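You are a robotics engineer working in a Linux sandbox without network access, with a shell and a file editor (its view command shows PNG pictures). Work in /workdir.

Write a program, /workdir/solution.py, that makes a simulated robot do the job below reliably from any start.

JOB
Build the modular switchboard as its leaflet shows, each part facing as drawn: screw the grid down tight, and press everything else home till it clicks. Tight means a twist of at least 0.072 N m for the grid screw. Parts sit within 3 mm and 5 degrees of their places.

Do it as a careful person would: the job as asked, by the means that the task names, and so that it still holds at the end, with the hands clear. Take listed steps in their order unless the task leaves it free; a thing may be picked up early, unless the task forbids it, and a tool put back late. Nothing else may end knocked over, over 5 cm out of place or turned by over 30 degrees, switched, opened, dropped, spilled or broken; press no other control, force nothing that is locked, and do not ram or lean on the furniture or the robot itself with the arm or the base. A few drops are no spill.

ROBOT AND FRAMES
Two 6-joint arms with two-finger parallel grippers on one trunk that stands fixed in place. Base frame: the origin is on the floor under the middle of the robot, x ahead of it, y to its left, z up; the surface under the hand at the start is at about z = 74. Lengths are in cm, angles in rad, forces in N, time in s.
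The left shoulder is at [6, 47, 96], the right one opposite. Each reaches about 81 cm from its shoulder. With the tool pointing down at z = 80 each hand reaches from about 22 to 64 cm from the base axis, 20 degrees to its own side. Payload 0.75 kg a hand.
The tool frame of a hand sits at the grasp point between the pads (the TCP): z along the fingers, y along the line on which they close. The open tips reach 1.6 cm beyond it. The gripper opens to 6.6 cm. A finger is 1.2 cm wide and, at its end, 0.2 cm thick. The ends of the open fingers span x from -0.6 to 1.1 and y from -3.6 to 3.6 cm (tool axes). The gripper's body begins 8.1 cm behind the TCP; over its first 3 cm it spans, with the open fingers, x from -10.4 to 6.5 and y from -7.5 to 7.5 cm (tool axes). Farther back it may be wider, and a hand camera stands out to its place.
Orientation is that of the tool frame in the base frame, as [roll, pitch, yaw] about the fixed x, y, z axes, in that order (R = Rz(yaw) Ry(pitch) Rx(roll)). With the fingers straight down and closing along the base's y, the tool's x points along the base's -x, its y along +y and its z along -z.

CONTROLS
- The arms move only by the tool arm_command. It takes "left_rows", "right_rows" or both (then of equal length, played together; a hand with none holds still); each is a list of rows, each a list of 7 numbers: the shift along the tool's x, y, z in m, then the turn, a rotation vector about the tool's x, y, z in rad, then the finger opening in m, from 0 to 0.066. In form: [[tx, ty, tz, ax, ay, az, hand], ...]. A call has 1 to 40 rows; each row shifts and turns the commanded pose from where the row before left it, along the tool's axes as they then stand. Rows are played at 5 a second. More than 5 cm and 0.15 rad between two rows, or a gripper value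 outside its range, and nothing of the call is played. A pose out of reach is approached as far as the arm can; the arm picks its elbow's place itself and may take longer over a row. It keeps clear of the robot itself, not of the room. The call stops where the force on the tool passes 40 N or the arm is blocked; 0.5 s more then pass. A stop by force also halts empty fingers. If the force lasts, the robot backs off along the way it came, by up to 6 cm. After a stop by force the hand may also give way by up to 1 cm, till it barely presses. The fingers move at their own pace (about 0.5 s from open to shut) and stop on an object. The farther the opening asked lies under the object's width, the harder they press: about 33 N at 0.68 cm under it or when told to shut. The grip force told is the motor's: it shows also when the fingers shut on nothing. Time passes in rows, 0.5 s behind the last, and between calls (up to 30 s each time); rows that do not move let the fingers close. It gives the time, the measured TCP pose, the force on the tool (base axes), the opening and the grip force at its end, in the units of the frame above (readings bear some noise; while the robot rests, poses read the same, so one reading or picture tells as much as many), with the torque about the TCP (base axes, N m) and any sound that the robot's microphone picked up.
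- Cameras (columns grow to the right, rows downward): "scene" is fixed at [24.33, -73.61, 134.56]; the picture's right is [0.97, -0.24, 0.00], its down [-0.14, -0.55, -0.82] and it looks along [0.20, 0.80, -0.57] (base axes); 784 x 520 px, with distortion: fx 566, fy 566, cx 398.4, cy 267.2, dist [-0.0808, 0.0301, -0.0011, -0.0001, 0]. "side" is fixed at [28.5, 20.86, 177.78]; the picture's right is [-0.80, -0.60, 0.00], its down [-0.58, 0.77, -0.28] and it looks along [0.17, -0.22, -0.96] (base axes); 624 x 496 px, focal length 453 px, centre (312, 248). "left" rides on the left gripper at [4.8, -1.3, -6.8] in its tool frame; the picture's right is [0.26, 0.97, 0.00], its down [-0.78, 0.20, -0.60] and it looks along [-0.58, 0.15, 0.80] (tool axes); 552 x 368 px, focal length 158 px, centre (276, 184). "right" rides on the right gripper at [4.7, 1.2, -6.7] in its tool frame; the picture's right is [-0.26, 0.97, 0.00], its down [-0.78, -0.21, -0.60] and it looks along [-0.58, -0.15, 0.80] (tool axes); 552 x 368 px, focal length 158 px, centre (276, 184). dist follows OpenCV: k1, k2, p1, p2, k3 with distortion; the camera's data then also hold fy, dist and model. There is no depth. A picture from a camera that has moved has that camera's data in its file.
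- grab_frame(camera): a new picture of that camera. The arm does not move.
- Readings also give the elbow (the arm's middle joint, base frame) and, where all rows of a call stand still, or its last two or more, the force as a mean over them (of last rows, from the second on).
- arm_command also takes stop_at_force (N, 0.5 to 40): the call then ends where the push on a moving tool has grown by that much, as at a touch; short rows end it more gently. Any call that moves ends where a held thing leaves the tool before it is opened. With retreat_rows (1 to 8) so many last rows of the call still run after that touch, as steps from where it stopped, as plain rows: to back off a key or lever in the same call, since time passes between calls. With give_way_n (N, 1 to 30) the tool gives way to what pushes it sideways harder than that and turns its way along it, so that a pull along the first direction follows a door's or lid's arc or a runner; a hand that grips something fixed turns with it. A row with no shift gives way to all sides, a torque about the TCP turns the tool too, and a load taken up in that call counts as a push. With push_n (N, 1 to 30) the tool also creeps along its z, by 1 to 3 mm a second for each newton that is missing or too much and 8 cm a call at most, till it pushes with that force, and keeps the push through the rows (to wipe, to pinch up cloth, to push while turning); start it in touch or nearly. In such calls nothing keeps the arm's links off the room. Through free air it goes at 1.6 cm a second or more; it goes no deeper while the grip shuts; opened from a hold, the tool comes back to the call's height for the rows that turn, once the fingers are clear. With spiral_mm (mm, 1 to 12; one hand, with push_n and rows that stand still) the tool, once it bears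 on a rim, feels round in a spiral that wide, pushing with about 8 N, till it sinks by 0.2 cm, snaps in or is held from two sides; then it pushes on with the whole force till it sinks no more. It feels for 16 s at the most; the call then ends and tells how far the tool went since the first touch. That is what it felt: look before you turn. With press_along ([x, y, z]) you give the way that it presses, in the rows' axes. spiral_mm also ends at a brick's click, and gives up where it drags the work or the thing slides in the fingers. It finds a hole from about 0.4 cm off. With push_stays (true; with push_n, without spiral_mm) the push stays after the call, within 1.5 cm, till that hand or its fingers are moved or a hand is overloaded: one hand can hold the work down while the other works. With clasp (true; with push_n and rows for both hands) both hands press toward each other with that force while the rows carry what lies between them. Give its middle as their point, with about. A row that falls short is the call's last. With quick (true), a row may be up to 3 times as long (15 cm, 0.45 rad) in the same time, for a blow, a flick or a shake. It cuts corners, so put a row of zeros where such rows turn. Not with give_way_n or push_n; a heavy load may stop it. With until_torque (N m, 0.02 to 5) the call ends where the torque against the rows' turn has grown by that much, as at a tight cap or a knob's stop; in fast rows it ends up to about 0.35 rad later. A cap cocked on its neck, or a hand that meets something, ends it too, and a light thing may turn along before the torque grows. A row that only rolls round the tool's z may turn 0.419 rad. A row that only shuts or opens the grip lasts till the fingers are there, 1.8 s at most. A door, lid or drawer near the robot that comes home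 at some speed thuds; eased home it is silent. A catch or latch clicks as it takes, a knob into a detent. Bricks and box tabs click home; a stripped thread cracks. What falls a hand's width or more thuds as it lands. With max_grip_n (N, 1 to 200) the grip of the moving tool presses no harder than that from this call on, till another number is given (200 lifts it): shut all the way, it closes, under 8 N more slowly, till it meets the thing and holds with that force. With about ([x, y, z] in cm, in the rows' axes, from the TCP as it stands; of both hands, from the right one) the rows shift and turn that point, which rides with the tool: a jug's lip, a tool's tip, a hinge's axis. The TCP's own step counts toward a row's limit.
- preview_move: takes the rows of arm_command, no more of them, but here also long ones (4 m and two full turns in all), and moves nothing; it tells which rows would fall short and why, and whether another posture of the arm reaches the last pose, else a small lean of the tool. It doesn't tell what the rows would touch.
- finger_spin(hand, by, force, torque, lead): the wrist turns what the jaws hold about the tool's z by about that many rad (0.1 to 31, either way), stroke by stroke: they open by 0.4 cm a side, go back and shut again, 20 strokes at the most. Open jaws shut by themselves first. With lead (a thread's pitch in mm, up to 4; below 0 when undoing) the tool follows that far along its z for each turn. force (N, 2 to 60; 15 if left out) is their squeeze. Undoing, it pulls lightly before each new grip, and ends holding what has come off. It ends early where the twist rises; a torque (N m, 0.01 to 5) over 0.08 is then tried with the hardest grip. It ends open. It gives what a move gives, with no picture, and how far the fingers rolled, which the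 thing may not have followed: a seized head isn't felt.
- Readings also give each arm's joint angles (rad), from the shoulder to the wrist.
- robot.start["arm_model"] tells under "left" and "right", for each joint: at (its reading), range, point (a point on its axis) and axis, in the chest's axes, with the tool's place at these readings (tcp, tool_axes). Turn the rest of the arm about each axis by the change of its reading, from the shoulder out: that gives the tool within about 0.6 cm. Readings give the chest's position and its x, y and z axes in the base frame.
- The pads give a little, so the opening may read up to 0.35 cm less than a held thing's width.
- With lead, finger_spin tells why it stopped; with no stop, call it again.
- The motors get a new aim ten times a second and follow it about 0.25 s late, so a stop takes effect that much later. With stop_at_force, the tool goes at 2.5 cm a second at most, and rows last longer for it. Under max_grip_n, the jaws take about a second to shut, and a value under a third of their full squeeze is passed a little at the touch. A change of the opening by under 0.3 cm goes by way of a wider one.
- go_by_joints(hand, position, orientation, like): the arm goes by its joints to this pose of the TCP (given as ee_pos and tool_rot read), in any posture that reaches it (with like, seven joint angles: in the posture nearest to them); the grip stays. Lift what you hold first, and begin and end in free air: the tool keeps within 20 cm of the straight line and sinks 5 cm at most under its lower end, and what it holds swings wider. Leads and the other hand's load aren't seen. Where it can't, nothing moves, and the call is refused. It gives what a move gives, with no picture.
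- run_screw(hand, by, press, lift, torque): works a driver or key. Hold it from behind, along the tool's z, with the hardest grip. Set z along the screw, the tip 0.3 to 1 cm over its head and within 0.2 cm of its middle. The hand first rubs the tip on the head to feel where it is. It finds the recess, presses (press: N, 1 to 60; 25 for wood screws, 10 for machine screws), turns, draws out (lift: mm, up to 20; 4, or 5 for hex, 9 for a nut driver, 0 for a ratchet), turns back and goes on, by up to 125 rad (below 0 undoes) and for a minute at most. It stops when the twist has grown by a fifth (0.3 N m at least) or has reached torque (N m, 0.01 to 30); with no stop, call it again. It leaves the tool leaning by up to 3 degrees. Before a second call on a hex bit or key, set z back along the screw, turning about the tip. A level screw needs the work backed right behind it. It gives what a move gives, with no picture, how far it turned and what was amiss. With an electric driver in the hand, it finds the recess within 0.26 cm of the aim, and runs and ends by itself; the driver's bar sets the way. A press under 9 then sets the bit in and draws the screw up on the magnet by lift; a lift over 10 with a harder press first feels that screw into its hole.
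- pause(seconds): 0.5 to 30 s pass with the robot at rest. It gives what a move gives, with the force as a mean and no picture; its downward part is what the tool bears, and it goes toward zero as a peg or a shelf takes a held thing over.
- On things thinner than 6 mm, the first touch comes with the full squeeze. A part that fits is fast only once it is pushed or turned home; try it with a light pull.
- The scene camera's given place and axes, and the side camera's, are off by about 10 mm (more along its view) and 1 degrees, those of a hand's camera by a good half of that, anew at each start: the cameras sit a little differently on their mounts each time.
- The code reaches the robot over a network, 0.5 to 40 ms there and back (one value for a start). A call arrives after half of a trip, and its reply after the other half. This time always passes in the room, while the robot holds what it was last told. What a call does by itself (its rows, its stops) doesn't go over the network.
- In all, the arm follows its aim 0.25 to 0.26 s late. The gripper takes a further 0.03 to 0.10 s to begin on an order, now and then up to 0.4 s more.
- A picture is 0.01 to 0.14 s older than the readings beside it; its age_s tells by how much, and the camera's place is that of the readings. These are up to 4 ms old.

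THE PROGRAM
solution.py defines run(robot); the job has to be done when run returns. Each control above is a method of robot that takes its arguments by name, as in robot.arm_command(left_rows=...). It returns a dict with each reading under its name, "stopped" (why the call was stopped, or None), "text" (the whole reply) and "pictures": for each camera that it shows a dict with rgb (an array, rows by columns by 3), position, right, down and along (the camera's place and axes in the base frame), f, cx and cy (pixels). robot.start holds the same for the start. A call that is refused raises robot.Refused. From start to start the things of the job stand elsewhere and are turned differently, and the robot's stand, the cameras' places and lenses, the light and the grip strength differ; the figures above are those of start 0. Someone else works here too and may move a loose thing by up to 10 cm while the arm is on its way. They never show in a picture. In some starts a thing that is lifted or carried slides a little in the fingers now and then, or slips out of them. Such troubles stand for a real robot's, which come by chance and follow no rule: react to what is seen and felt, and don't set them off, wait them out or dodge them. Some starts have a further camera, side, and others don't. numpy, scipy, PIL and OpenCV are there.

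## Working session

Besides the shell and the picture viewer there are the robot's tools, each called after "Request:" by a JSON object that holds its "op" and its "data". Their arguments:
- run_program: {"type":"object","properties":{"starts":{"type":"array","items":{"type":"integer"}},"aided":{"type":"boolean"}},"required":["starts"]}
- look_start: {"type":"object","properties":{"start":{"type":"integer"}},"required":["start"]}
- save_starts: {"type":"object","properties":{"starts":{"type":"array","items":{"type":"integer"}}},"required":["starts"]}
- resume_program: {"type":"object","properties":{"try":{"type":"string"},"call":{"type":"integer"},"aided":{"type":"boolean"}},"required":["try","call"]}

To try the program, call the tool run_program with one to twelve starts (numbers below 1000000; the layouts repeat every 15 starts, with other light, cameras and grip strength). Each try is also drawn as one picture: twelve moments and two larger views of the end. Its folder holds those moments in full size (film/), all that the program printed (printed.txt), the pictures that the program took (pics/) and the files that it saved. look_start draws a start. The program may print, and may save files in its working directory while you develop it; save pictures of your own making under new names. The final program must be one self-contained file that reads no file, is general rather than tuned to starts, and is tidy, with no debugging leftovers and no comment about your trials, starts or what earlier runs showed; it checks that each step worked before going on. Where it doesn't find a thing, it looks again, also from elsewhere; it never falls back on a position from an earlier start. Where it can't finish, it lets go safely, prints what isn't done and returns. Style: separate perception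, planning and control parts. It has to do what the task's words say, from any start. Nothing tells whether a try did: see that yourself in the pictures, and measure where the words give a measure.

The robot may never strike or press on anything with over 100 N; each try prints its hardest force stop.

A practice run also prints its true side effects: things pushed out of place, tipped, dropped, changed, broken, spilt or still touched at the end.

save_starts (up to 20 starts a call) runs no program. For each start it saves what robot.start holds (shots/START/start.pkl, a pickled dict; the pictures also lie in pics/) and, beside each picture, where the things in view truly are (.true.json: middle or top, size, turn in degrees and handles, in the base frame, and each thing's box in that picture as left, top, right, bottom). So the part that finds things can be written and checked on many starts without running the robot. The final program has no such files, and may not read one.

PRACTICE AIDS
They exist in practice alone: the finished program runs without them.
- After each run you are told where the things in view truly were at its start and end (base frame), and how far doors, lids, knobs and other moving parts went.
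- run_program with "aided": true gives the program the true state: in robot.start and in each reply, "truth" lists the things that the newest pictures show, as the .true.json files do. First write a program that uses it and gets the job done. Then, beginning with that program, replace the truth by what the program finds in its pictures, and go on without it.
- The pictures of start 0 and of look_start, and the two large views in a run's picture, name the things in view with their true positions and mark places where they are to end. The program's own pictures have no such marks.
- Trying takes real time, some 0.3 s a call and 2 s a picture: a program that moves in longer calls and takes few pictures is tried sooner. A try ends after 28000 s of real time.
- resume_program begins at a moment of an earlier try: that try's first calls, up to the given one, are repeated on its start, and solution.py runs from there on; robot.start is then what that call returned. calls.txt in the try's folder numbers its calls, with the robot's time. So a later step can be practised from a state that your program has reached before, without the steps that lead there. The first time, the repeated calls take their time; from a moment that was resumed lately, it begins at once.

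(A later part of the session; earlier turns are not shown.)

```bash
cd /workdir && ls && wc -l src/*.py dev/*.py && cat src/a_geometry.py src/b_models.py
```

```text
dev
pics
runs
shots
solution.py
src
start0
v
   152 src/a_geometry.py
   329 src/b_models.py
   456 src/c_perception.py
   261 src/d_planning.py
   131 src/e_control.py
   488 src/f_job.py
   142 dev/S.py
    17 dev/ba1.py
    70 dev/ba2.py
    80 dev/base.py
    14 dev/build.py
     9 dev/calls.py
    91 dev/edge.py
    19 dev/exp_servo.py
    24 dev/fing.py
    30 dev/fing2.py
    56 dev/harness.py
    10 dev/k1.py
    18 dev/k2.py
    16 dev/mk25.py
     7 dev/mk5.py
    19 dev/mont.py
     9 dev/plot.py
    17 dev/t1.py
    18 dev/t10.py
    10 dev/t11.py
    12 dev/t12.py
    15 dev/t2.py
    10 dev/t3.py
    19 dev/t4.py
     8 dev/t5.py
    27 dev/t6.py
    16 dev/t7.py
     9 dev/t8.py
     3 dev/t9.py
    48 dev/util.py
    11 dev/x1.py
    18 dev/x2.py
     9 dev/x3.py
    15 dev/x4.py
    13 dev/x5.py
    25 dev/x6.py
    16 dev/x_common.py
   101 dev/x_old.py
  2868 total
"""Builds the modular switchboard of the leaflet with two arms and their hand cameras.

Lengths are in cm, angles in rad, poses are 4 x 4 matrices. The work frame has its origin under the
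middle of the wall box, on the mat, with x away from the robot, y to its left and z up.

The file has five parts: geometry, models, perception, planning and control.
"""
import functools
import itertools
from dataclasses import dataclass, field, replace

import cv2
import numpy as np
from scipy.spatial.transform import Rotation

# ======================================================================================
# Geometry
# ======================================================================================

DEG = np.pi / 180
X, Y, Z = np.eye(3)


def shift(x=0.0, y=0.0, z=0.0):
    pose = np.eye(4)
    pose[:3, 3] = x, y, z
    return pose


def turn(rotation_vector):
    pose = np.eye(4)
    pose[:3, :3] = cv2.Rodrigues(np.asarray(rotation_vector, float))[0]
    return pose


def inverse(pose):
    result = np.eye(4)
    result[:3, :3] = pose[:3, :3].T
    result[:3, 3] = -pose[:3, :3].T @ pose[:3, 3]
    return result


def apply(pose, points):
    return np.asarray(points, float) @ pose[:3, :3].T + pose[:3, 3]


def nudged(pose, step):
    """The pose shifted by step[:3] and turned about its own origin by step[3:], in outer axes."""
    result = turn(step[3:]) @ pose
    result[:3, 3] = pose[:3, 3] + step[:3]
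    return result


def difference(pose, reference):
    """The step that nudges the reference into the pose."""
    rotation = Rotation.from_matrix(pose[:3, :3] @ reference[:3, :3].T)
    return np.r_[pose[:3, 3] - reference[:3, 3], rotation.as_rotvec()]


def lever(offset):
    """Turns a small step of a body at one point into its step at a point that lies offset from it."""
    result = np.eye(6)
    result[:3, 3:] = np.cross(offset, np.eye(3))
    return result


def spread(*deviations):
    return np.diag(np.square(deviations))


def length(vectors):
    return np.linalg.norm(vectors, axis=-1)


def unit(vectors):
    return vectors / np.maximum(length(vectors), 1e-9)[..., None]


def yaw_of(pose):
    return np.arctan2(pose[1, 0], pose[0, 0])


def tilt_of(pose):
    return np.arccos(np.clip(pose[2, 2], -1, 1))


def lattice(*axes):
    return np.stack(np.meshgrid(*axes, indexing="ij"), -1).reshape(-1, len(axes)).astype(float)


FINGERS_DOWN = turn(np.pi * Y)


class Linkage:
    """Kinematics of one arm as its motors read it: waist, shoulder, elbow and three wrist joints."""

    def __init__(self, start, side):
        model = start["arm_model"][side]
        points = np.array(model["point"])
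        self.sense = np.sign(model["axis"][0][2])
        self.shoulder = points[1] + start["chest position"]
        upper = points[3] - points[1]
        self.upper = length(upper)
        self.crank = np.arctan2(length(upper[:2]), upper[2]) - model["at"][1]
        self.fore = length(points[5] - points[3])
        self.hand = length(model["tcp"] - points[5])
        self.low, self.high = np.delete(model["range"], 2, axis=0).T
        self.span = self.upper + self.fore

    def motion(self, q):
        """The tool's pose, and its step for a unit turn of each joint."""
        s = self.sense
        chain = ((s * Z, q[0], 0), (Y, q[1] + self.crank, self.upper), (Y, q[2] - self.crank, self.fore),
                 (s * Z, q[3], 0), (Y, q[4], 0), (s * Z, q[5], self.hand))
        pose, axes, points = shift(*self.shoulder), [], []
        for axis, angle, link in chain:
            axes.append(pose[:3, :3] @ axis)
            points.append(pose[:3, 3])
            pose = pose @ turn(angle * axis) @ shift(z=link)
        return pose, np.hstack([np.cross(axes, pose[:3, 3] - points), axes]).T

    def pose(self, q):
        return self.motion(q)[0]

    def wrist(self, poses):
        """The wrist's middle as seen from the shoulder."""
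        return poses[..., :3, 3] - poses[..., :3, 2] * self.hand - self.shoulder

    def joints(self, poses):
        """Joint angles for one pose or an array of poses, elbow up."""
        wrist = self.wrist(poses)
        heading = np.arctan2(wrist[..., 1], wrist[..., 0])
        cosine = (length(wrist) ** 2 - self.upper ** 2 - self.fore ** 2) / (2 * self.upper * self.fore)
        bend = np.arccos(np.clip(cosine, -1, 1))
        lean = (np.arctan2(length(wrist[..., :2]), wrist[..., 2])
                - np.arctan2(self.fore * np.sin(bend), self.upper + self.fore * np.cos(bend)))
        slope = lean + bend
        along = np.stack([np.cos(heading) * np.sin(slope), np.sin(heading) * np.sin(slope), np.cos(slope)], -1)
        across = np.stack([-np.sin(heading), np.cos(heading), 0 * heading], -1)
        m = np.stack([np.cross(across, along), across, along], -2) @ poses[..., :3, :3]
        s = self.sense
        return np.stack([s * heading, lean - self.crank, bend + self.crank,
                         s * np.arctan2(m[..., 1, 2], m[..., 0, 2]), np.arccos(np.clip(m[..., 2, 2], -1, 1)),
                         s * np.arctan2(m[..., 2, 1], -m[..., 2, 0])], -1)

    def weight_levers(self, q):
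        """How strongly the arm's weight turns each joint, in rough units."""
        upper, fore, roll, pitch = q[..., 1] + self.crank, q[..., 1] + q[..., 2], q[..., 3], q[..., 4]
        hand = np.sin(fore) * np.cos(pitch) + np.cos(fore) * np.sin(pitch) * np.cos(roll)
        elbow = np.sin(fore) + 0.2 * hand
        return np.stack([0 * fore, 1.3 * np.sin(upper) + elbow, elbow, -np.sin(fore) * np.sin(pitch) * np.sin(roll),
                         np.cos(fore) * np.sin(pitch) + np.sin(fore) * np.cos(pitch) * np.cos(roll), 0 * fore], -1)
# ======================================================================================
# Models: the shapes of the kit, the bench and the hand, and what the leaflet asks for
# ======================================================================================


class Shape:
    """A rigid body: the edges that show in a picture, and the blocks and upright drums that fill it."""

    def __init__(self, edges=(), solids=()):
        self.edges = np.array(edges, float).reshape(-1, 2, 3)
        self.solids = np.array(solids, float).reshape(-1, 7)
        self.centres, self.halves, self.round = self.solids[:, :3], self.solids[:, 3:6], self.solids[:, 6] > 0
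        self.radius = length(abs(self.centres) + self.halves).max(initial=0)
        self.low = (self.centres - self.halves).min(0, initial=np.inf)
        self.high = (self.centres + self.halves).max(0, initial=-np.inf)

    def distance(self, points):
        """From each point to the body; below zero inside it."""
        offsets = points[..., None, :] - self.centres
        gaps = abs(offsets) - self.halves
        gaps[..., self.round, 0] = length(offsets[..., self.round, :2]) - self.halves[self.round, 0]
        gaps[..., self.round, 1] = -np.inf
        return (length(np.maximum(gaps, 0)) + np.minimum(gaps.max(-1), 0)).min(-1, initial=np.inf)

    def hides(self, eye, points, margin=-0.03):
        """Whether the body, grown by the margin, stands between the eye and each point."""
        start, halves = eye - self.centres, np.maximum(self.halves + margin, 0.005)
        rays = (points - eye)[:, None] + 1e-9
        enter = (-np.sign(rays) * halves - start) / rays
        leave = (np.sign(rays) * halves - start) / rays
        if self.round.any():
            flat, origin = rays[..., :2], start[self.round, :2]
            nearest = -(flat * origin).sum(-1) / (flat ** 2).sum(-1)
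            inside = halves[self.round, 0] ** 2 - ((origin + nearest[..., None] * flat) ** 2).sum(-1)
            chord = np.sign(inside) * np.sqrt(abs(inside)) / length(flat)
            enter[:, self.round, 0], leave[:, self.round, 0] = nearest - chord, nearest + chord
        enter, leave = enter.max(-1), leave.min(-1)
        return ((enter < leave) & (enter < 0.999) & (leave > 0)).any(-1)

    def surface(self):
        """Points on the block that bounds the body."""
        return lattice(*(np.linspace(a, b, int((b - a) / 2) + 2) for a, b in zip(self.low, self.high)))

    def outline(self, eye):
        """The edges, with the sides of the drums as they are seen from the eye."""
        centres, halves = self.centres[self.round], self.halves[self.round]
        towards = (eye - centres) * [1, 1, 0]
        sine = np.minimum(halves[:, :1] / np.maximum(length(towards), 1e-6)[:, None], 1)
        lines = [self.edges]
        for side in (-1, 1):
            normal = unit(towards) * sine + side * np.cross(Z, unit(towards)) * np.sqrt(1 - sine ** 2)
            middle = centres + halves[:, :1] * normal
            lines.append(np.stack([middle - halves * Z, middle + halves * Z], 1))
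        return np.concatenate(lines)


def loop(corners):
    return list(zip(corners, np.roll(corners, -1, axis=0)))


def rectangle(half_x, half_y, z, x=0.0, y=0.0):
    return loop([(x + i * half_x, y + j * half_y, z) for i, j in ((-1, -1), (1, -1), (1, 1), (-1, 1))])


def circle(radius, z, x=0.0, y=0.0):
    angles = np.linspace(0, 2 * np.pi, 12 if radius < 0.8 else 24, endpoint=False)
    radius /= np.cos(angles[1] / 2)
    return loop([(x + radius * np.cos(a), y + radius * np.sin(a), z) for a in angles])


def frame(half_x, half_y, foot, top):
    """All twelve edges of a block."""
    posts = [((x, y, foot), (x, y, top)) for x in (-half_x, half_x) for y in (-half_y, half_y)]
    return rectangle(half_x, half_y, foot) + rectangle(half_x, half_y, top) + posts


def block(half_x, half_y, foot, top, x=0.0, y=0.0):
    return [(x, y, (foot + top) / 2, half_x, half_y, (top - foot) / 2, 0)]


def drum(radius, foot, top, x=0.0, y=0.0):
    return [(x, y, (foot + top) / 2, radius, radius, (top - foot) / 2, 1)]


def span(xs, ys, zs):
    return block(np.ptp(xs) / 2, np.ptp(ys) / 2, *zs, np.mean(xs), np.mean(ys))


def both(make):
    return make(-1) + make(1)


@dataclass(eq=False)
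class Thing:
    shape: Shape
    pose: np.ndarray = field(default_factory=shift)

    def distance(self, points):
        return self.shape.distance(apply(inverse(self.pose), points))

    def hides(self, eye, points, margin=-0.03):
        back = inverse(self.pose)
        return self.shape.hides(apply(back, eye), apply(back, points), margin)


MAT_HEIGHT = 75.2
MAT_X, MAT_Y = (-12.0, 20.18), (-40.56, 39.55)
TABLE_Z, TABLE_FRONT = -1.2, -15.18
BOX_X, BOX_Y, BOX_TOP = 8.0, 11.25, 5.0
INNER_X, INNER_Y, FLOOR = 7.13, 10.38, 0.66
LEDGE_Y, LEDGE_TOP = 7.64, 4.1
BAR_X, PEG_Y, SCREW_Y, ROW_X, PITCH = 3.0, 2.8, 9.0, 3.35, 2.25

BOX = Shape(
    rectangle(BOX_X, BOX_Y, BOX_TOP) + rectangle(INNER_X, INNER_Y, BOX_TOP)
    + rectangle(INNER_X, LEDGE_Y, LEDGE_TOP)[::2] + both(lambda s: rectangle(0.6, 2.0, FLOOR, s * BAR_X)),
    block(BOX_X, BOX_Y, 0, FLOOR)
    + both(lambda s: span((s * INNER_X, s * BOX_X), (-BOX_Y, BOX_Y), (0, BOX_TOP))
           + span((-BOX_X, BOX_X), (s * INNER_Y, s * BOX_Y), (0, BOX_TOP))
           + span((-INNER_X, INNER_X), (s * LEDGE_Y, s * INNER_Y), (0, LEDGE_TOP))))

BENCH = Shape(
    [((MAT_X[0], MAT_Y[0], 0), (MAT_X[0], MAT_Y[1], 0)), ((MAT_X[1], MAT_Y[0], 0), (MAT_X[1], -10, 0)),
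     ((TABLE_FRONT, -60, TABLE_Z), (TABLE_FRONT, 40, TABLE_Z))] + [((MAT_X[0], y, 0), (17, y, 0)) for y in MAT_Y],
    span(MAT_X, MAT_Y, (TABLE_Z, 0)) + span((TABLE_FRONT, 28), (-90, 43), (-5, TABLE_Z)))

RACK_TOP, HOLDER_FLOOR = 2.2, 0.5
CHOCKS = both(lambda s: block(0.65, 4.6, 0, 0.9, 8.65 * s) + block(4.1, 0.65, 0, 0.9, 0, 11.9 * s))
RACKS = both(lambda s: sum((block(5.8, 1.0, 0, RACK_TOP, x, 27 + 8.5 * s) for x in (-4, 11.6)), []))
DRIVER = block(2.1, 5.4, 0, 3.1, 15.3, 5.5) + block(0.4, 5, 0, 1.9, 15.3, -4.7) + block(2.2, 0.7, 0, 1.6, 15.3, -6.6)
HOLDER = block(1.0, 3.0, 0, 1.3, 15.7, -30.4)
FITTINGS = Shape(solids=CHOCKS + RACKS + DRIVER + HOLDER)

ROOM = Shape(solids=span((MAT_X[1], 22), (-90, 43), (0, 2)) + span((21, 28), (-90, 43), (0, 4.5))
             + span((27, 35), (-120, 90), (0, 90)) + span((-12, 20), (-62, -42.6), (TABLE_Z, 1.3))
             + span((-12, 20), (-100, -62), (0, 8)) + span((20, 28), (-100, -55), (0, 36))
             + sum((span((20.9 + 0.6 * step, 28), (-21, 21), (4, 9 + 5 * step)) for step in range(6)), []))
CLUTTER = Shape(solids=span((TABLE_FRONT, MAT_X[1]), (-42, 42), (0, 4.5)))  # where any loose part may stand
STAND = Shape(solids=span((-30, 18.5), (-62, 62), (60, 83.5)))

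WIDEST = 6.6
FINGERTIP = np.array([0.34, 0.0, 1.63])
PAD = FINGERTIP - 0.5 * Z
FINGER_SECTIONS = np.array([  # z, x from, x to, y from and y to beyond the half opening; tool axes
    [1.63, -0.14, 0.82, 0.0, 0.18], [-2.0, -1.44, 1.55, 0.36, 1.77], [-2.8, -1.72, 1.72, 0.44, 2.5],
    [-3.5, -2.0, 1.9, 0.5, 3.0], [-4.5, -2.33, 2.06, 0.6, 3.1], [-6.0, -2.4, 2.1, 0.7, 3.0],
    [-8.1, -2.4, 2.1, 0.7, 3.0]])


def finger_corners(opening):
    """Corners by finger and cross-section, in tool axes."""
    return np.array([[[(x, side * (opening / 2 + y), z) for x in (x0, x1) for y in (y0, y1)]
                      for z, x0, x1, y0, y1 in FINGER_SECTIONS] for side in (-1, 1)])


def finger_edges(opening, eye):
    """The straight edges that outline the fingers for a camera at the eye, in tool axes."""
    edges = []
    for side, corners in zip((-1, 1), finger_corners(opening)):
        edges.append((corners[0, 3], corners[1, 3]))
        if opening / 2 - side * eye[1] > 0.9:
            edges += [(corners[0, 0], corners[4, 0]), (corners[0, 0], corners[0, 2])]
    return edges


def hand_points(opening, mount):
    """Points on the hand's surface in tool axes, and the room that each should have to spare."""
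    heights = np.array([1.63, 1.2, 0.7, 0.1, -0.6, -1.3, -2.0, -2.8, -3.5, -4.5, -6.0])
    sections = np.array([np.interp(-heights, -FINGER_SECTIONS[:, 0], column) for column in FINGER_SECTIONS.T]).T
    points = [lattice(np.linspace(x0, x1, 3), side * (opening / 2 + np.array([y0, y1])), [z])
              for z, x0, x1, y0, y1 in sections for side in (-1, 1)]
    points += [lattice([-2.7, 0, 3], np.linspace(-1, 1, 7) * max(5.3, opening / 2 + 4.2), [-8.1, -11]),
               lattice([-3.5, 3.5], [-3.5, 3.5], [-15, -19, -23]),
               lattice([-10.4, -8, -6], [-2.3, 0, 2.3], [-9.5, -13.5]),
               mount[:3, 3] + lattice([-0.6, 0.6, 1.8], [-1.2, 0, 1.2], [0.5, -2])]
    points = np.concatenate(points)
    return points, np.interp(-points[:, 2], [-1, 3, 8], [0, 0.2, 0.7])


# Colours of level faces, as logarithms against the mat (lightness, red over blue, green over both), and their leeway.
WHITE = (0.95, 0.48, 0.00, 0.18, 0.09, 0.04)
CREAM = (0.83, 0.70, 0.05, 0.20, 0.10, 0.04)
SLATE = (0.79, 0.37, 0.00, 0.25, 0.10, 0.04)
STEEL = (0.50, 0.48, 0.00, 0.55, 0.14, 0.04)
GREY = (0.47, 0.45, 0.00, 0.27, 0.09, 0.04)
BLACK = (-0.35, 0.40, 0.00, 0.40, 0.20, 0.06)
CRIMSON = (0.05, 1.50, -0.44, 0.50, 0.60, 0.20)
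ORANGE = (0.15, 2.10, 0.25, 0.40, 0.70, 0.25)
YELLOW = (0.74, 1.60, 0.47, 0.30, 0.45, 0.20)
GREEN = (-0.10, 0.44, 0.50, 0.30, 0.20, 0.18)
BLUE = (0.08, -0.30, -0.09, 0.35, 0.25, 0.05)


def patches(colour, points, normal=Z):
    return [(*point, *normal, *colour) for point in points]


def coat(colour, half_x, half_y, z):
    """Patches on the four upright faces of a block."""
    return both(lambda s: patches(colour, [(s * half_x, 0.7 * half_y, z)], s * X)
                + patches(colour, [(0, s * half_y, z)], s * Y))


@dataclass(eq=False)
class Kind:
    """A kind of part. Its frame lies in the middle of its foot and is the work frame's way round when built in."""
    name: str
    shape: Shape
    patches: list  # spots whose colours tell it from other kinds: point, normal, colour
    grips: list  # the point between the pads, the heading of the line on which they close, the width there
    outlines: int  # in how many turns about its z it has the same outline
    symmetry: int  # in how many of them it is the same altogether
    rocker: bool = False

    def turns(self, count):
        return [turn(2 * np.pi * i / count * Z) for i in range(count)]


class Part(Thing):
    def __init__(self, kind, pose):
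        super().__init__(kind.shape, pose)
        self.kind = kind
        self.evidence = 0.0  # that a rocker switch faces this way and not the other


CAP_FOOT, CAP_TOP, ROUND = 2.3, 3.5, 12


def module(name, slots, colour, marks, edges=(), solids=(), symmetry=1, rocker=False):
    cap, body = slots * PITCH / 2 - 0.015, slots * PITCH / 2 - 0.215
    shape = Shape([*frame(1.92, body, 0, CAP_FOOT), *frame(2.25, cap, CAP_FOOT, CAP_TOP), *edges],
                  [*block(1.92, body, 0, CAP_FOOT), *block(2.25, cap, CAP_FOOT, CAP_TOP), *solids])
    spots = marks + coat(colour, 2.25, cap, 2.9) + coat(BLACK, 1.92, body, 0.8) + patches(BLACK, [(0, 0, 0)], -Z)
    return Kind(name, shape, spots, [((0, 0, 3.0), 0, 4.5), ((0, 0, 3.0), 90 * DEG, 2 * cap)], 2 * slots, symmetry, rocker)


def switch(name, colour, **options):
    plate = block(1.92, 0.9, CAP_TOP, 3.63) + block(0.6, 0.9, CAP_TOP, 3.75, 1.3) + block(0.3, 0.9, CAP_TOP, 3.83, 1.6)
    marks = patches(WHITE, [(-0.9, 0, 3.63)]) + patches(colour, [(0.3, 0, 3.65), (1.1, 0, 3.75)])
    return module(name, 1, colour, marks, solids=plate, **options)


def bar(name, colour):
    shape = Shape(frame(0.9, 3.5, 0, 1) + frame(0.39, 2.07, 1, 1.35) + both(lambda s: circle(0.27, 1, 0, s * PEG_Y)),
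                  block(0.9, 3.5, 0, 1) + block(0.39, 2.07, 1, 1.35))
    spots = (patches(colour, lattice([-0.6, 0.6], [-2.45, 2.45], [1])) + coat(colour, 0.9, 3.5, 0.5)
             + patches(colour, [(0, -1.5, 0), (0, 1.5, 0)], -Z))
    return Kind(name, shape, spots, [((0, 0, 0.8), 0, 1.8)], 2, 2)


def all_round(height, width):
    return [((0, 0, height), heading * DEG, width) for heading in range(0, 180, 30)]


def ring(radius, z, angles=(0, 90, 180, 270)):
    return [(radius * np.cos(angle * DEG), radius * np.sin(angle * DEG), z) for angle in angles]


FAN_DOTS = ring(1.76, CAP_TOP, (-120, -60, 0))
SOCKET_HOLES = [(1.16, 0, CAP_TOP), (-0.75, 0.96, CAP_TOP), (-0.75, -0.96, CAP_TOP)]
ROCKER = switch("white rocker switch", WHITE, rocker=True)
RED, BELL = switch("red power switch", CRIMSON), switch("grey bell push", GREY)
BLANK = module("cream blank", 1, CREAM, patches(CREAM, lattice([-1.2, 0, 1.2], [0], [CAP_TOP])), symmetry=2)
AMBER = module("amber indicator", 1, WHITE,
               patches(ORANGE, ring(0.6, 3.6, (0, 180))) + patches(WHITE, ring(1.8, CAP_TOP, (0, 180))), symmetry=2)
FAN = module("fan regulator", 2, WHITE, patches(BLUE, FAN_DOTS[:2]) + patches(WHITE, SOCKET_HOLES),
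             sum((circle(r, z, x, y) for r, (x, y, z) in zip((0.26, 0.22, 0.18), FAN_DOTS)), []), drum(0.3, CAP_TOP, 4.5))
SOCKET = module("socket", 2, WHITE, patches(BLACK, SOCKET_HOLES) + patches(WHITE, ring(1.2, CAP_TOP, (60, -60))),
                sum((circle(r, z, x, y) for r, (x, y, z) in zip((0.39, 0.31, 0.31), SOCKET_HOLES)), []))
BLUE_BAR, GREEN_BAR = bar("blue neutral bar", BLUE), bar("green earth bar", GREEN)
SCREW = Kind("grid screw",
             Shape(circle(0.43, 1.8) + circle(0.23, 1.8) + circle(0.18, 0), drum(0.43, 1.4, 1.8) + drum(0.18, 0, 1.4)),
             patches(STEEL, ring(0.3, 1.8)) + coat(STEEL, 0.14, 0.18, 0.7), all_round(1.7, 0.9), ROUND, ROUND)
KNOB = Kind("regulator knob", Shape(circle(1.35, 0) + circle(1.33, 1.35) + circle(0.94, 1.48), drum(1.35, 0, 1.35)),
            patches(STEEL, ring(0.5, 1.48)) + patches(BLACK, ring(1.17, 1.35)) + patches(BLACK, ring(0.8, 0), -Z),
            all_round(0.95, 2.7), ROUND, ROUND)
ROWS = {ROW_X: [AMBER, ROCKER, ROCKER, ROCKER, FAN], -ROW_X: [RED, SOCKET, BLANK, ROCKER, BELL]}


def slots():
    """Each module's kind, the middle of its slot in the grid and half the slot's width."""
    for x, kinds in ROWS.items():
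        y = 3 * PITCH
        for kind in kinds:
            half = round(2 * kind.shape.high[1] / PITCH) * PITCH / 2
            yield kind, x, y - half, half - 0.135
            y -= 2 * half


GRID = Kind("module grid", Shape(
    rectangle(7.01, 10.28, 0.5) + both(lambda s: circle(0.24, 0.5, 0, s * SCREW_Y))
    + sum((rectangle(2.0, half, 0.5, x, y) for _, x, y, half in slots()), []),
    block(1.35, 10.26, 0, 0.5) + both(lambda s: span((s * 5.35, s * 7), (-10.26, 10.26), (0, 0.5))
                                      + span((-7, 7), (s * 6.615, s * 10.26), (0, 0.5)))
    + sum((block(2.1, 0.135, 0, 0.5, x, y + half + 0.135) for _, x, y, half in slots() if y < 5), [])),
    patches(SLATE, lattice([-4, 4], [-8.5, 8.5], [0.5])) + patches(YELLOW, [(0, 0, 0.5)]),
    [((0, PITCH / 2, 0.1), 0, 2.7), ((0, -PITCH / 2, 0.1), 0, 2.7)], 2, 1)
COVER = Kind("cover plate", Shape(
    frame(8.2, 11.6, 0, 0.7) + both(lambda s: rectangle(2.31, 6.81, 0.7, s * ROW_X)),
    block(1.04, 11.6, 0, 0.7) + both(lambda s: span((s * 5.66, s * 8.2), (-11.6, 11.6), (0, 0.7))
                                     + span((-8.2, 8.2), (s * 6.81, s * 11.6), (0, 0.7)))),
    patches(WHITE, lattice([-7, 0, 7], [-9, 0, 9], [0.7])), [((0, 0, 0.8), 0, 2.08)], 2, 2)


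@dataclass(eq=False)
class Seat:
    """The place of one part in the switchboard."""
    kind: Kind
    pose: np.ndarray
    entry: float  # how high over its seat the part meets the rim that guides it
    release: float  # how high over its seat the fingers may let it go
    force: float  # what it takes to make it click, in N; zero where nothing clicks
    part: Part = None
    done: bool = False


GRID_TOP, MODULE_FOOT, SCREW_FOOT = 4.6, 2.4, 3.2


def leaflet():
    """The seats in the order of the leaflet's steps."""
    face = MODULE_FOOT + CAP_TOP
    return [Seat(BLUE_BAR, shift(BAR_X, 0, FLOOR), 0.8, 0.1, 10),
            Seat(GREEN_BAR, shift(-BAR_X, 0, FLOOR), 0.8, 0.1, 10),
            Seat(GRID, shift(z=LEDGE_TOP), BOX_TOP - LEDGE_TOP, 0, 0),
            *(Seat(SCREW, shift(0, y, SCREW_FOOT), GRID_TOP - SCREW_FOOT, 0.45, 0) for y in (-SCREW_Y, SCREW_Y)),
            *(Seat(kind, shift(x, y, MODULE_FOOT), GRID_TOP - MODULE_FOOT, 0.15, 7) for kind, x, y, _ in slots()),
            Seat(COVER, shift(z=BOX_TOP), face - BOX_TOP, 0.55, 10),
            Seat(KNOB, shift(ROW_X, -2 * PITCH, face), 1.0, 0.2, 7)]
```

```bash
cd /workdir && cat src/d_planning.py
```

```text
# ======================================================================================
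# Planning
# ======================================================================================

LEANS = lattice(*[np.linspace(-40, 40, 9) * DEG] * 2, [0])
ATTITUDES = np.array([turn(lean) @ turn(roll * Z) @ FINGERS_DOWN for lean in LEANS[length(LEANS) < 43 * DEG]
                      for roll in np.arange(-180, 180, 20) * DEG])


class Failure(Exception):
    """A step did not work."""


def strain(arm, tools):
    """How hard it is for the arm to work finely at these tool poses; infinite where it cannot get there."""
    linkage, q = arm.linkage, arm.calibration.joints(tools)
    spare = (np.minimum(q - linkage.low, linkage.high - q) / [0.1, 0.04, 0.1, 0.1, 0.06, 0.15]).min(-1)
    bend = np.minimum(q[..., 2], (q + arm.calibration.error(q))[..., 2]) - linkage.crank
    stretch = 1 / np.sin(np.maximum(bend, 0.1) / 2)
    cost = 0.5 * np.maximum(stretch - 2, 0) ** 2 + np.maximum(2 - spare, 0) ** 2
    return np.where((spare > 1) & (bend > 0.3) & (q[..., 4] > 0.3) & (abs(q[..., 3]) < 1.6), cost, np.inf)


def clearance(body, tools, things):
    """For each tool pose, the least room between the body (points with their margins) and the things."""
    points, margins = body
    placed = points @ np.swapaxes(tools[..., :3, :3], -1, -2) + tools[..., None, :3, 3]
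    room = np.full(placed.shape[:-1], 5.0)
    for thing in things:
        local = apply(inverse(thing.pose), placed)
        near = ((local > thing.shape.low - 4) & (local < thing.shape.high + 4)).all(-1)
        room[near] = np.minimum(room[near], thing.shape.distance(local[near]))
    return (room - margins).min(-1)


def within_reach(arm, tool):
    """The tool pose, leant towards the shoulder as far as it takes for the arm to reach it."""
    shoulder = apply(arm.calibration.base, arm.linkage.shoulder)
    for _ in range(45):
        if length(tool[:3, 3] - tool[:3, 2] * arm.linkage.hand - shoulder) < arm.linkage.span - 1.2:
            break
        tool = nudged(tool, np.r_[0, 0, 0, DEG * unit(np.cross(shoulder - tool[:3, 3], tool[:3, 2]))])
    return tool


def sweep(arm, start, goal, pace=1.0):
    """Tool poses, a row apart, along a straight line; the last joint turns evenly, within its range."""
    rolls = arm.calibration.joints(np.array([start, goal]))[:, 5]
    swing = unit(np.cross(start[:3, 2], goal[:3, 2])) * np.arccos(np.clip(start[:3, 2] @ goal[:3, 2], -1, 1))
    way = goal[:3, 3] - start[:3, 3]
    count = int(max(length(way) / 3.5, (np.ptp(rolls) + length(swing) + length(way[:2]) / 50) / 0.13) / pace) + 1
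    poses = []
    for fraction in np.arange(1, count) / count:
        pose = within_reach(arm, nudged(start, fraction * np.r_[way, swing]))
        roll = rolls[0] + fraction * (rolls[1] - rolls[0]) - arm.calibration.joints(pose)[5]
        poses.append(pose @ turn(arm.linkage.sense * roll * Z))
    return poses + [goal]


def route(arm, goal, things):
    """The lowest free way to the goal: straight up, across, and straight down."""
    start, body = arm.tool, arm.body()
    tips = [pose[2, 3] for pose in (start, goal)]
    best, best_room = None, 0.3
    for retreat, rise in itertools.product((0, 5, 10), (0, 1.5, 3, 4.5, 6, 8, 10, 13, 16)):
        ends = [within_reach(arm, shift(z=max(min(tips) + rise - pose[2, 3], 0)) @ pose) for pose in (start, goal)]
        stops = [ends[0], *(within_reach(arm, shift(-retreat) @ end) for end in ends if retreat), ends[1]]
        across = [pose for a, b in itertools.pairwise(stops) for pose in sweep(arm, a, b)]
        if np.isinf(strain(arm, np.array(across))).any():
            continue
        room = clearance(body, np.array([ends[0], *across]), things).min()
        if room > best_room + 0.1:
            best, best_room = sweep(arm, start, ends[0], 0.6) + across + sweep(arm, ends[1], goal, 0.5), room
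        if room > 1.8:
            break
    if best is None:
        raise Failure("there is no free way for the arm")
    return best


def viewpoints(arm, target, distance, things):
    """Free tool poses from which the hand camera has the target in the open part of its picture."""
    eye = arm.calibration.mount[:3, 3]
    tools = ATTITUDES.copy()
    tools[:, :3, 3] = target - tools[:, :3, :3] @ (eye + distance * unit(Z - 0.2 * unit(eye * [1, 1, 0])))
    tools = tools[strain(arm, tools) < 2]
    return tools[clearance(arm.body(), tools, things) > 2]


def grasps(kind):
    """Tool poses in the part's frame that hold it, and the part's width between the pads."""
    tools, widths = [], []
    for (point, heading, width), half, pitch in itertools.product(kind.grips, (0, np.pi), range(-180, 180, 9)):
        tools.append(shift(*point) @ turn((heading + half + np.pi / 2) * Z) @ turn(pitch * DEG * Y)
                     @ FINGERS_DOWN @ shift(*-PAD))
        widths.append(width)
    return np.array(tools), np.array(widths)


def posture_cost(arm, tools):
    tilt = np.arccos(np.clip(-tools[..., 2, 2], -1, 1))
    camera_high = np.maximum(tools[..., 2, 0], 0)
    cost = strain(arm, tools) + (tilt / (30 * DEG)) ** 2 + (tools[..., 2, 1] / 0.15) ** 2 + 2 * camera_high
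    return np.where((tilt < 56 * DEG) & (abs(tools[..., 2, 1]) < 0.4), cost, np.inf)


def crowding_cost(arm, tools, opening, things):
    """The cost of the hand's nearness to things while it comes straight down to the tool poses."""
    body = hand_points(min(opening, WIDEST), arm.calibration.mount)
    room = np.min([clearance(body, shift(z=rise) @ tools, things) for rise in (0, 1, 2.5, 4.5)], 0)
    return np.where(room > -0.1, (np.maximum(0.5 - room, 0) / 0.3) ** 2, np.inf)


def grasp_costs(arm, tools, widths, things):
    """For tool poses, the last axis of which runs over the grasps, what it costs to hold the part so."""
    costs = posture_cost(arm, tools)
    for width in set(widths):
        chosen = (costs < 30) & (widths == width)
        costs[chosen] += crowding_cost(arm, tools[chosen], width + FINGER_GAP, things)
    return np.where(costs < 30, costs, np.inf)


FINGER_GAP = 1.1
RELAY_COST = 5
SIDE_LEANS = np.array([shift(*PAD - 0.014 * abs(lean) * Z) @ turn(lean * DEG * X) @ shift(*-PAD)
                       for lean in (0, -7, 7, -14, 14, -21, 21)])


@dataclass
class Carry:
    """One way to take a part and to put it somewhere else."""
    cost: float = np.inf
    arm: object = None
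    take: np.ndarray = None  # the tool in the part's frame as the fingers close
    held: np.ndarray = None  # the part in the tool's frame once they have closed
    width: float = 0.0
    goal: np.ndarray = None
    final: bool = True  # whether the goal is the part's seat, and not a place to change the grasp


def cheapest(carries):
    return min(carries, key=lambda carry: carry.cost, default=Carry())


def plan_direct(arms, kind, pose, goals, things):
    """The best way to move a part from its pose to one of the goals in a single grasp."""
    tools, widths = grasps(kind)
    carries = []
    for arm in arms:
        takes = grasp_costs(arm, pose @ tools @ SIDE_LEANS[:, None], widths, things)
        usable = np.flatnonzero(np.isfinite(takes.min(0)))
        for goal in goals if len(usable) else ():
            total = takes.min(0)[usable] + 1.5 * grasp_costs(arm, goal @ tools[usable], widths[usable], things)
            i = usable[total.argmin()]
            carries.append(Carry(total.min(), arm, tools[i] @ SIDE_LEANS[takes[:, i].argmin()], inverse(tools[i]),
                                 widths[i], goal))
    return cheapest(carries)


def free_places(kind, rests, things):
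    """Poses on the mat, in these ways of resting, where the part has room all round."""
    spots = [shift(*spot) for spot in lattice(np.arange(-10.6, 18, 1.5), np.arange(-38, 38, 1.5), [0])]
    yaws = kind.turns(1 if kind.symmetry == ROUND and len(rests) == 1 else 12)
    places = (np.array(spots)[:, None] @ np.array([yaw @ rest for yaw in yaws for rest in rests])).reshape(-1, 4, 4)
    points = kind.shape.surface()
    corners = points @ np.swapaxes(places[:, :3, :3], 1, 2) + places[:, None, :3, 3]
    places = places[((corners[..., 0] > MAT_X[0]) & (abs(corners[..., 1]) < MAT_Y[1])).all(1)]
    others = [thing for thing in things if thing.shape is not BENCH]
    for rise in (0, 1.5):
        places = places[clearance((points, 0), shift(z=rise) @ places, others) > 1.0]
    return places


def plan_relay(arms, kind, pose, goals, things):
    """The first of two carries that bring a part to one of the goals by way of a free place on the mat."""
    tools, widths = grasps(kind)
    places = free_places(kind, [shift()], things)

    def ease(ends):
        costs = np.full(len(places), np.inf)
        for arm in arms:
            there = np.min([grasp_costs(arm, end, widths, things) for end in ends], 0)
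            usable = np.argsort(there)[:min(np.isfinite(there).sum(), 80)]
            here = posture_cost(arm, places[:, None] @ tools[usable])
            costs = np.minimum(costs, (there[usable] + here).min(1, initial=np.inf))
        return costs

    rough = ease([pose @ tools @ lean for lean in SIDE_LEANS]) + ease([goal @ tools for goal in goals])
    best, tried = Carry(), 0
    while rough.min() < best.cost - 1 and tried < (10 if best.arm else 40):
        place, tried = places[rough.argmin()], tried + 1
        rough += 1.5 * (length(places[:, :3, 3] - place[:3, 3]) < 2) * (places[:, :3, 0] @ place[:3, 0] > 0.8)
        first = plan_direct(arms, kind, pose, [place], things)
        cost = first.cost + plan_direct(arms, kind, place, goals, things).cost
        if cost < best.cost:
            best = replace(first, cost=cost, final=False)
    return best


def plan_upend(arms, kind, pose, things):
    """A carry that lays an overturned part on its side, from where it can be stood up."""
    rests = [rest @ t for rest, _ in resting_poses(kind, True)[1:] for t in kind.turns(2)]
    places = free_places(kind, rests, things)
    tools, widths = grasps(kind)
    carries = []
    for arm in arms:
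        there = grasp_costs(arm, pose @ tools, widths, things)
        usable = np.isfinite(there)
        rough = (there[usable] + posture_cost(arm, places[:, None] @ tools[usable])).min(1, initial=np.inf)
        carries.append(plan_direct([arm], kind, pose, places[np.argsort(rough)[:200:10]], things))
    return replace(cheapest(carries), final=False)


def plan_carry(arms, parts, seat_pose, things):
    """Which of these like parts to take next for the seat, and how."""
    kind = parts[0].kind
    goals = [seat_pose @ t for t in kind.turns(kind.symmetry)]
    around = {part: [thing for thing in things if thing is not part] for part in parts}
    plans = {part: plan_direct(arms, kind, part.pose, goals, around[part]) for part in parts}
    for part in parts:
        if cheapest(plans.values()).cost > RELAY_COST + 4:
            relay = plan_relay(arms, kind, part.pose, goals, around[part])
            plans[part] = cheapest([plans[part], replace(relay, cost=relay.cost + RELAY_COST)])
    for part in parts:
        if np.isinf(cheapest(plans.values()).cost) and tilt_of(part.pose) > 2:
            plans[part] = plan_upend(arms, kind, part.pose, around[part])
    part = min(parts, key=lambda part: plans[part].cost)
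    if np.isinf(plans[part].cost):
        raise Failure(f"no hand can take the {kind.name} where it lies")
    return part, plans[part]


def plan_set_down(arm, things):
    """A free place near the hand where it can stand or lay down what it holds."""
    kind = arm.load.kind
    lying = [rest @ t for rest, _ in resting_poses(kind, True) for t in kind.turns(kind.outlines)]
    for rests in ([shift()], lying):
        places = free_places(kind, rests, things)
        tools = places @ inverse(arm.load.pose)
        costs = posture_cost(arm, tools) + 0.05 * length(tools[:, :3, 3] - arm.tool[:3, 3])
        near = np.argsort(costs)[:200]
        costs = costs[near] + crowding_cost(arm, tools[near], arm.width + FINGER_GAP, things)
        if np.isfinite(costs).any():
            return places[near[costs.argmin()]]
    raise Failure(f"there is no place to put the {kind.name} down")


STROKE = 5.2


def plan_turning(arms, point):
    """The arm that can best spin its upright tool over the point, and the tool's pose at the start of a stroke."""
    options = []
    for arm in arms:
        tool = shift(*point) @ FINGERS_DOWN @ shift(z=-FINGERTIP[2])
        tool = tool @ turn(-arm.linkage.sense * arm.calibration.joints(tool)[5] * Z)
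        options.append((strain(arm, tool), arm, tool @ turn(-STROKE / 2 * Z)))
    cost, arm, tool = min(options, key=lambda option: option[0])
    if np.isinf(cost):
        raise Failure("no hand can stand upright over the screw")
    return arm, tool
```

```bash
cd /workdir && cat src/e_control.py
```

```text
# ======================================================================================
# Control
# ======================================================================================


def camera_pose(shot):
    pose = shift(*shot["position"])
    pose[:3, :3] = Rotation.from_matrix(np.array([shot["right"], shot["down"], shot["along"]]).T).as_matrix()
    return pose


class Arm:
    """Moves one arm in the work frame, and makes up for the sag and the friction of its soft joints."""

    SAG = np.array([0, -11.2, -7.6, -7, -2.4, 0]) / 1000
    FRICTION = np.array([2, 4.5, 4, 3.3, 3.4, 3.2]) / 1000
    LOAD_FRICTION = np.array([0, 5.7, 4, 0, 2, 0]) / 1000

    def __init__(self, robot, side, sounds):
        self.robot, self.side, self.sounds = robot, side, sounds
        self.linkage = Linkage(robot.start, side)
        self.read(robot.start)
        mount = inverse(self.linkage.pose(self.q)) @ camera_pose(robot.start["pictures"][side])
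        self.calibration = Calibration(self.linkage, mount)
        self.aim = self.q  # what the motors were last told; None where the robot has changed that by itself
        self.trim = np.zeros(6)
        self.opening = WIDEST
        self.load = None  # what the hand holds, placed in the tool's frame

    def read(self, reply):
        pose = shift(*reply[self.side + "_ee_pos"])
        pose[:3, :3] = Rotation.from_euler("xyz", reply[self.side + "_tool_rot"]).as_matrix()
        self.q = self.linkage.joints(pose)
        self.width = reply[self.side + "_width"]
        self.stopped = reply.get("stopped")
        self.sounds += (reply.get("heard") or "").replace(",", " ").split()
        self.reply, self.force = reply, np.array(reply[self.side + "_contact_force"])  #dbg
        if reply.get("heard") or self.stopped or 'out of reach' in reply['text']: report(self, '  !')  #dbg

    @property
    def tool(self):
        return self.calibration.tool(self.q)

    @property
    def rest(self):
        """A pose on the arm's own side, out of the other arm's way."""
        return self.calibration.base @ shift(*self.linkage.shoulder + [29, 0, 10]) @ FINGERS_DOWN

    def body(self):
        """Points on the hand and on what it holds, with their margins."""
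        points, margins = hand_points(max(self.width, self.opening), self.calibration.mount)
        if self.load:
            held = apply(self.load.pose, self.load.shape.surface())
            points, margins = np.r_[points, held], np.r_[margins, np.zeros(len(held))]
        return points, margins

    def aims(self, tools):
        """The aims that draw the joints through the tool poses; the first one only takes up the slack."""
        at, aims = self.q, []
        for q in self.calibration.joints(np.array(tools)):
            levers = self.linkage.weight_levers(q)
            pull = np.clip((q - at) / 0.001, -1, 1)
            lead = self.trim + self.SAG * levers + pull * (self.FRICTION + self.LOAD_FRICTION * abs(levers))
            aims += [q + lead] if aims else [at + lead, q + lead]
            at = np.where(abs(pull) < 1, at, q)
        return aims

    def play(self, steps, **options):
        """Sends rows for these steps in the tool's axes."""
        rows = [[*np.round(np.divide(step, [100, 100, 100, 1, 1, 1]), 7).tolist(), self.opening / 100] for step in steps]
        for first in range(0, len(rows), 40):
            self.read(self.robot.arm_command(**{self.side + "_rows": rows[first:first + 40]}, **options))
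            if self.stopped or "push_n" in options:
                self.aim = None
                return

    def follow(self, tools):
        """Runs through the tool poses, one in each row."""
        if self.aim is None:
            self.settle(self.tool, learn=False)
        aims, steps = self.aims(tools), []
        for before, after in itertools.pairwise(map(self.linkage.pose, [self.aim, *aims])):
            step = difference(inverse(before) @ after, shift())
            count = int(max(length(step[:3]) / 4.9, length(step[3:]) / 0.149)) + 1
            steps += [np.r_[apply(turn(-step[3:] * i / count), step[:3]), step[3:]] / count for i in range(count)]
        self.aim = aims[-1]
        self.play(steps)
        if self.stopped:
            raise Failure("the arm was stopped on its way")

    def settle(self, goal, learn=True):
        """Goes the last millimetres to a pose, by an aim that does not build on earlier ones."""
        aim = self.aims([goal])[-1]
        pose = self.linkage.pose(aim)
        try:
            self.read(self.robot.go_by_joints(hand=self.side, position=pose[:3, 3].tolist(),
                                              orientation=Rotation.from_matrix(pose[:3, :3]).as_euler("xyz").tolist(),
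                                              like=np.insert(aim, 2, 0).tolist()))
            self.aim = self.q if self.stopped else aim
        except self.robot.Refused:
            self.aim = self.q if self.aim is None else self.aim
            self.follow([goal])
        if learn and length(goal[:3, 3] - self.tool[:3, 3]) < 0.4:
            self.trim = np.clip(self.trim + 0.3 * (self.calibration.joints(goal) - self.q), -0.008, 0.008)

    def go(self, goal, pace=1.0):
        self.follow(sweep(self, self.tool, goal, pace))

    def travel(self, goal, things):
        self.follow(route(self, goal, things))
        self.settle(goal)

    def grip(self, opening, rows=3, **options):
        self.opening = float(np.clip(opening, 0, WIDEST))
        self.play(np.zeros((rows, 6)), **options)

    def push(self, force, rows, **options):
        """Presses straight down."""
        self.play(np.zeros((rows, 6)), push_n=force, press_along=(-self.tool[2, :3]).tolist(), **options)

    def roll(self, angle, opening, rate=0.4, **options):
        """Sets the grip, and then turns the last joint alone."""
        if self.aim is None:
            self.settle(self.tool, learn=False)
        self.opening, count = opening, int(abs(angle) / rate) + 1
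        self.aim = self.aim + self.linkage.sense * angle * np.eye(6)[5]
        self.play([np.zeros(6)] * 2 + [np.eye(6)[5] * angle / count] * count, **options)

    def picture(self):
        shot = self.robot.grab_frame(camera=self.side)["pictures"][self.side]
        return Picture(shot, self.q, self.width, self.calibration.mount, self.calibration.camera(self.q)[0])
```

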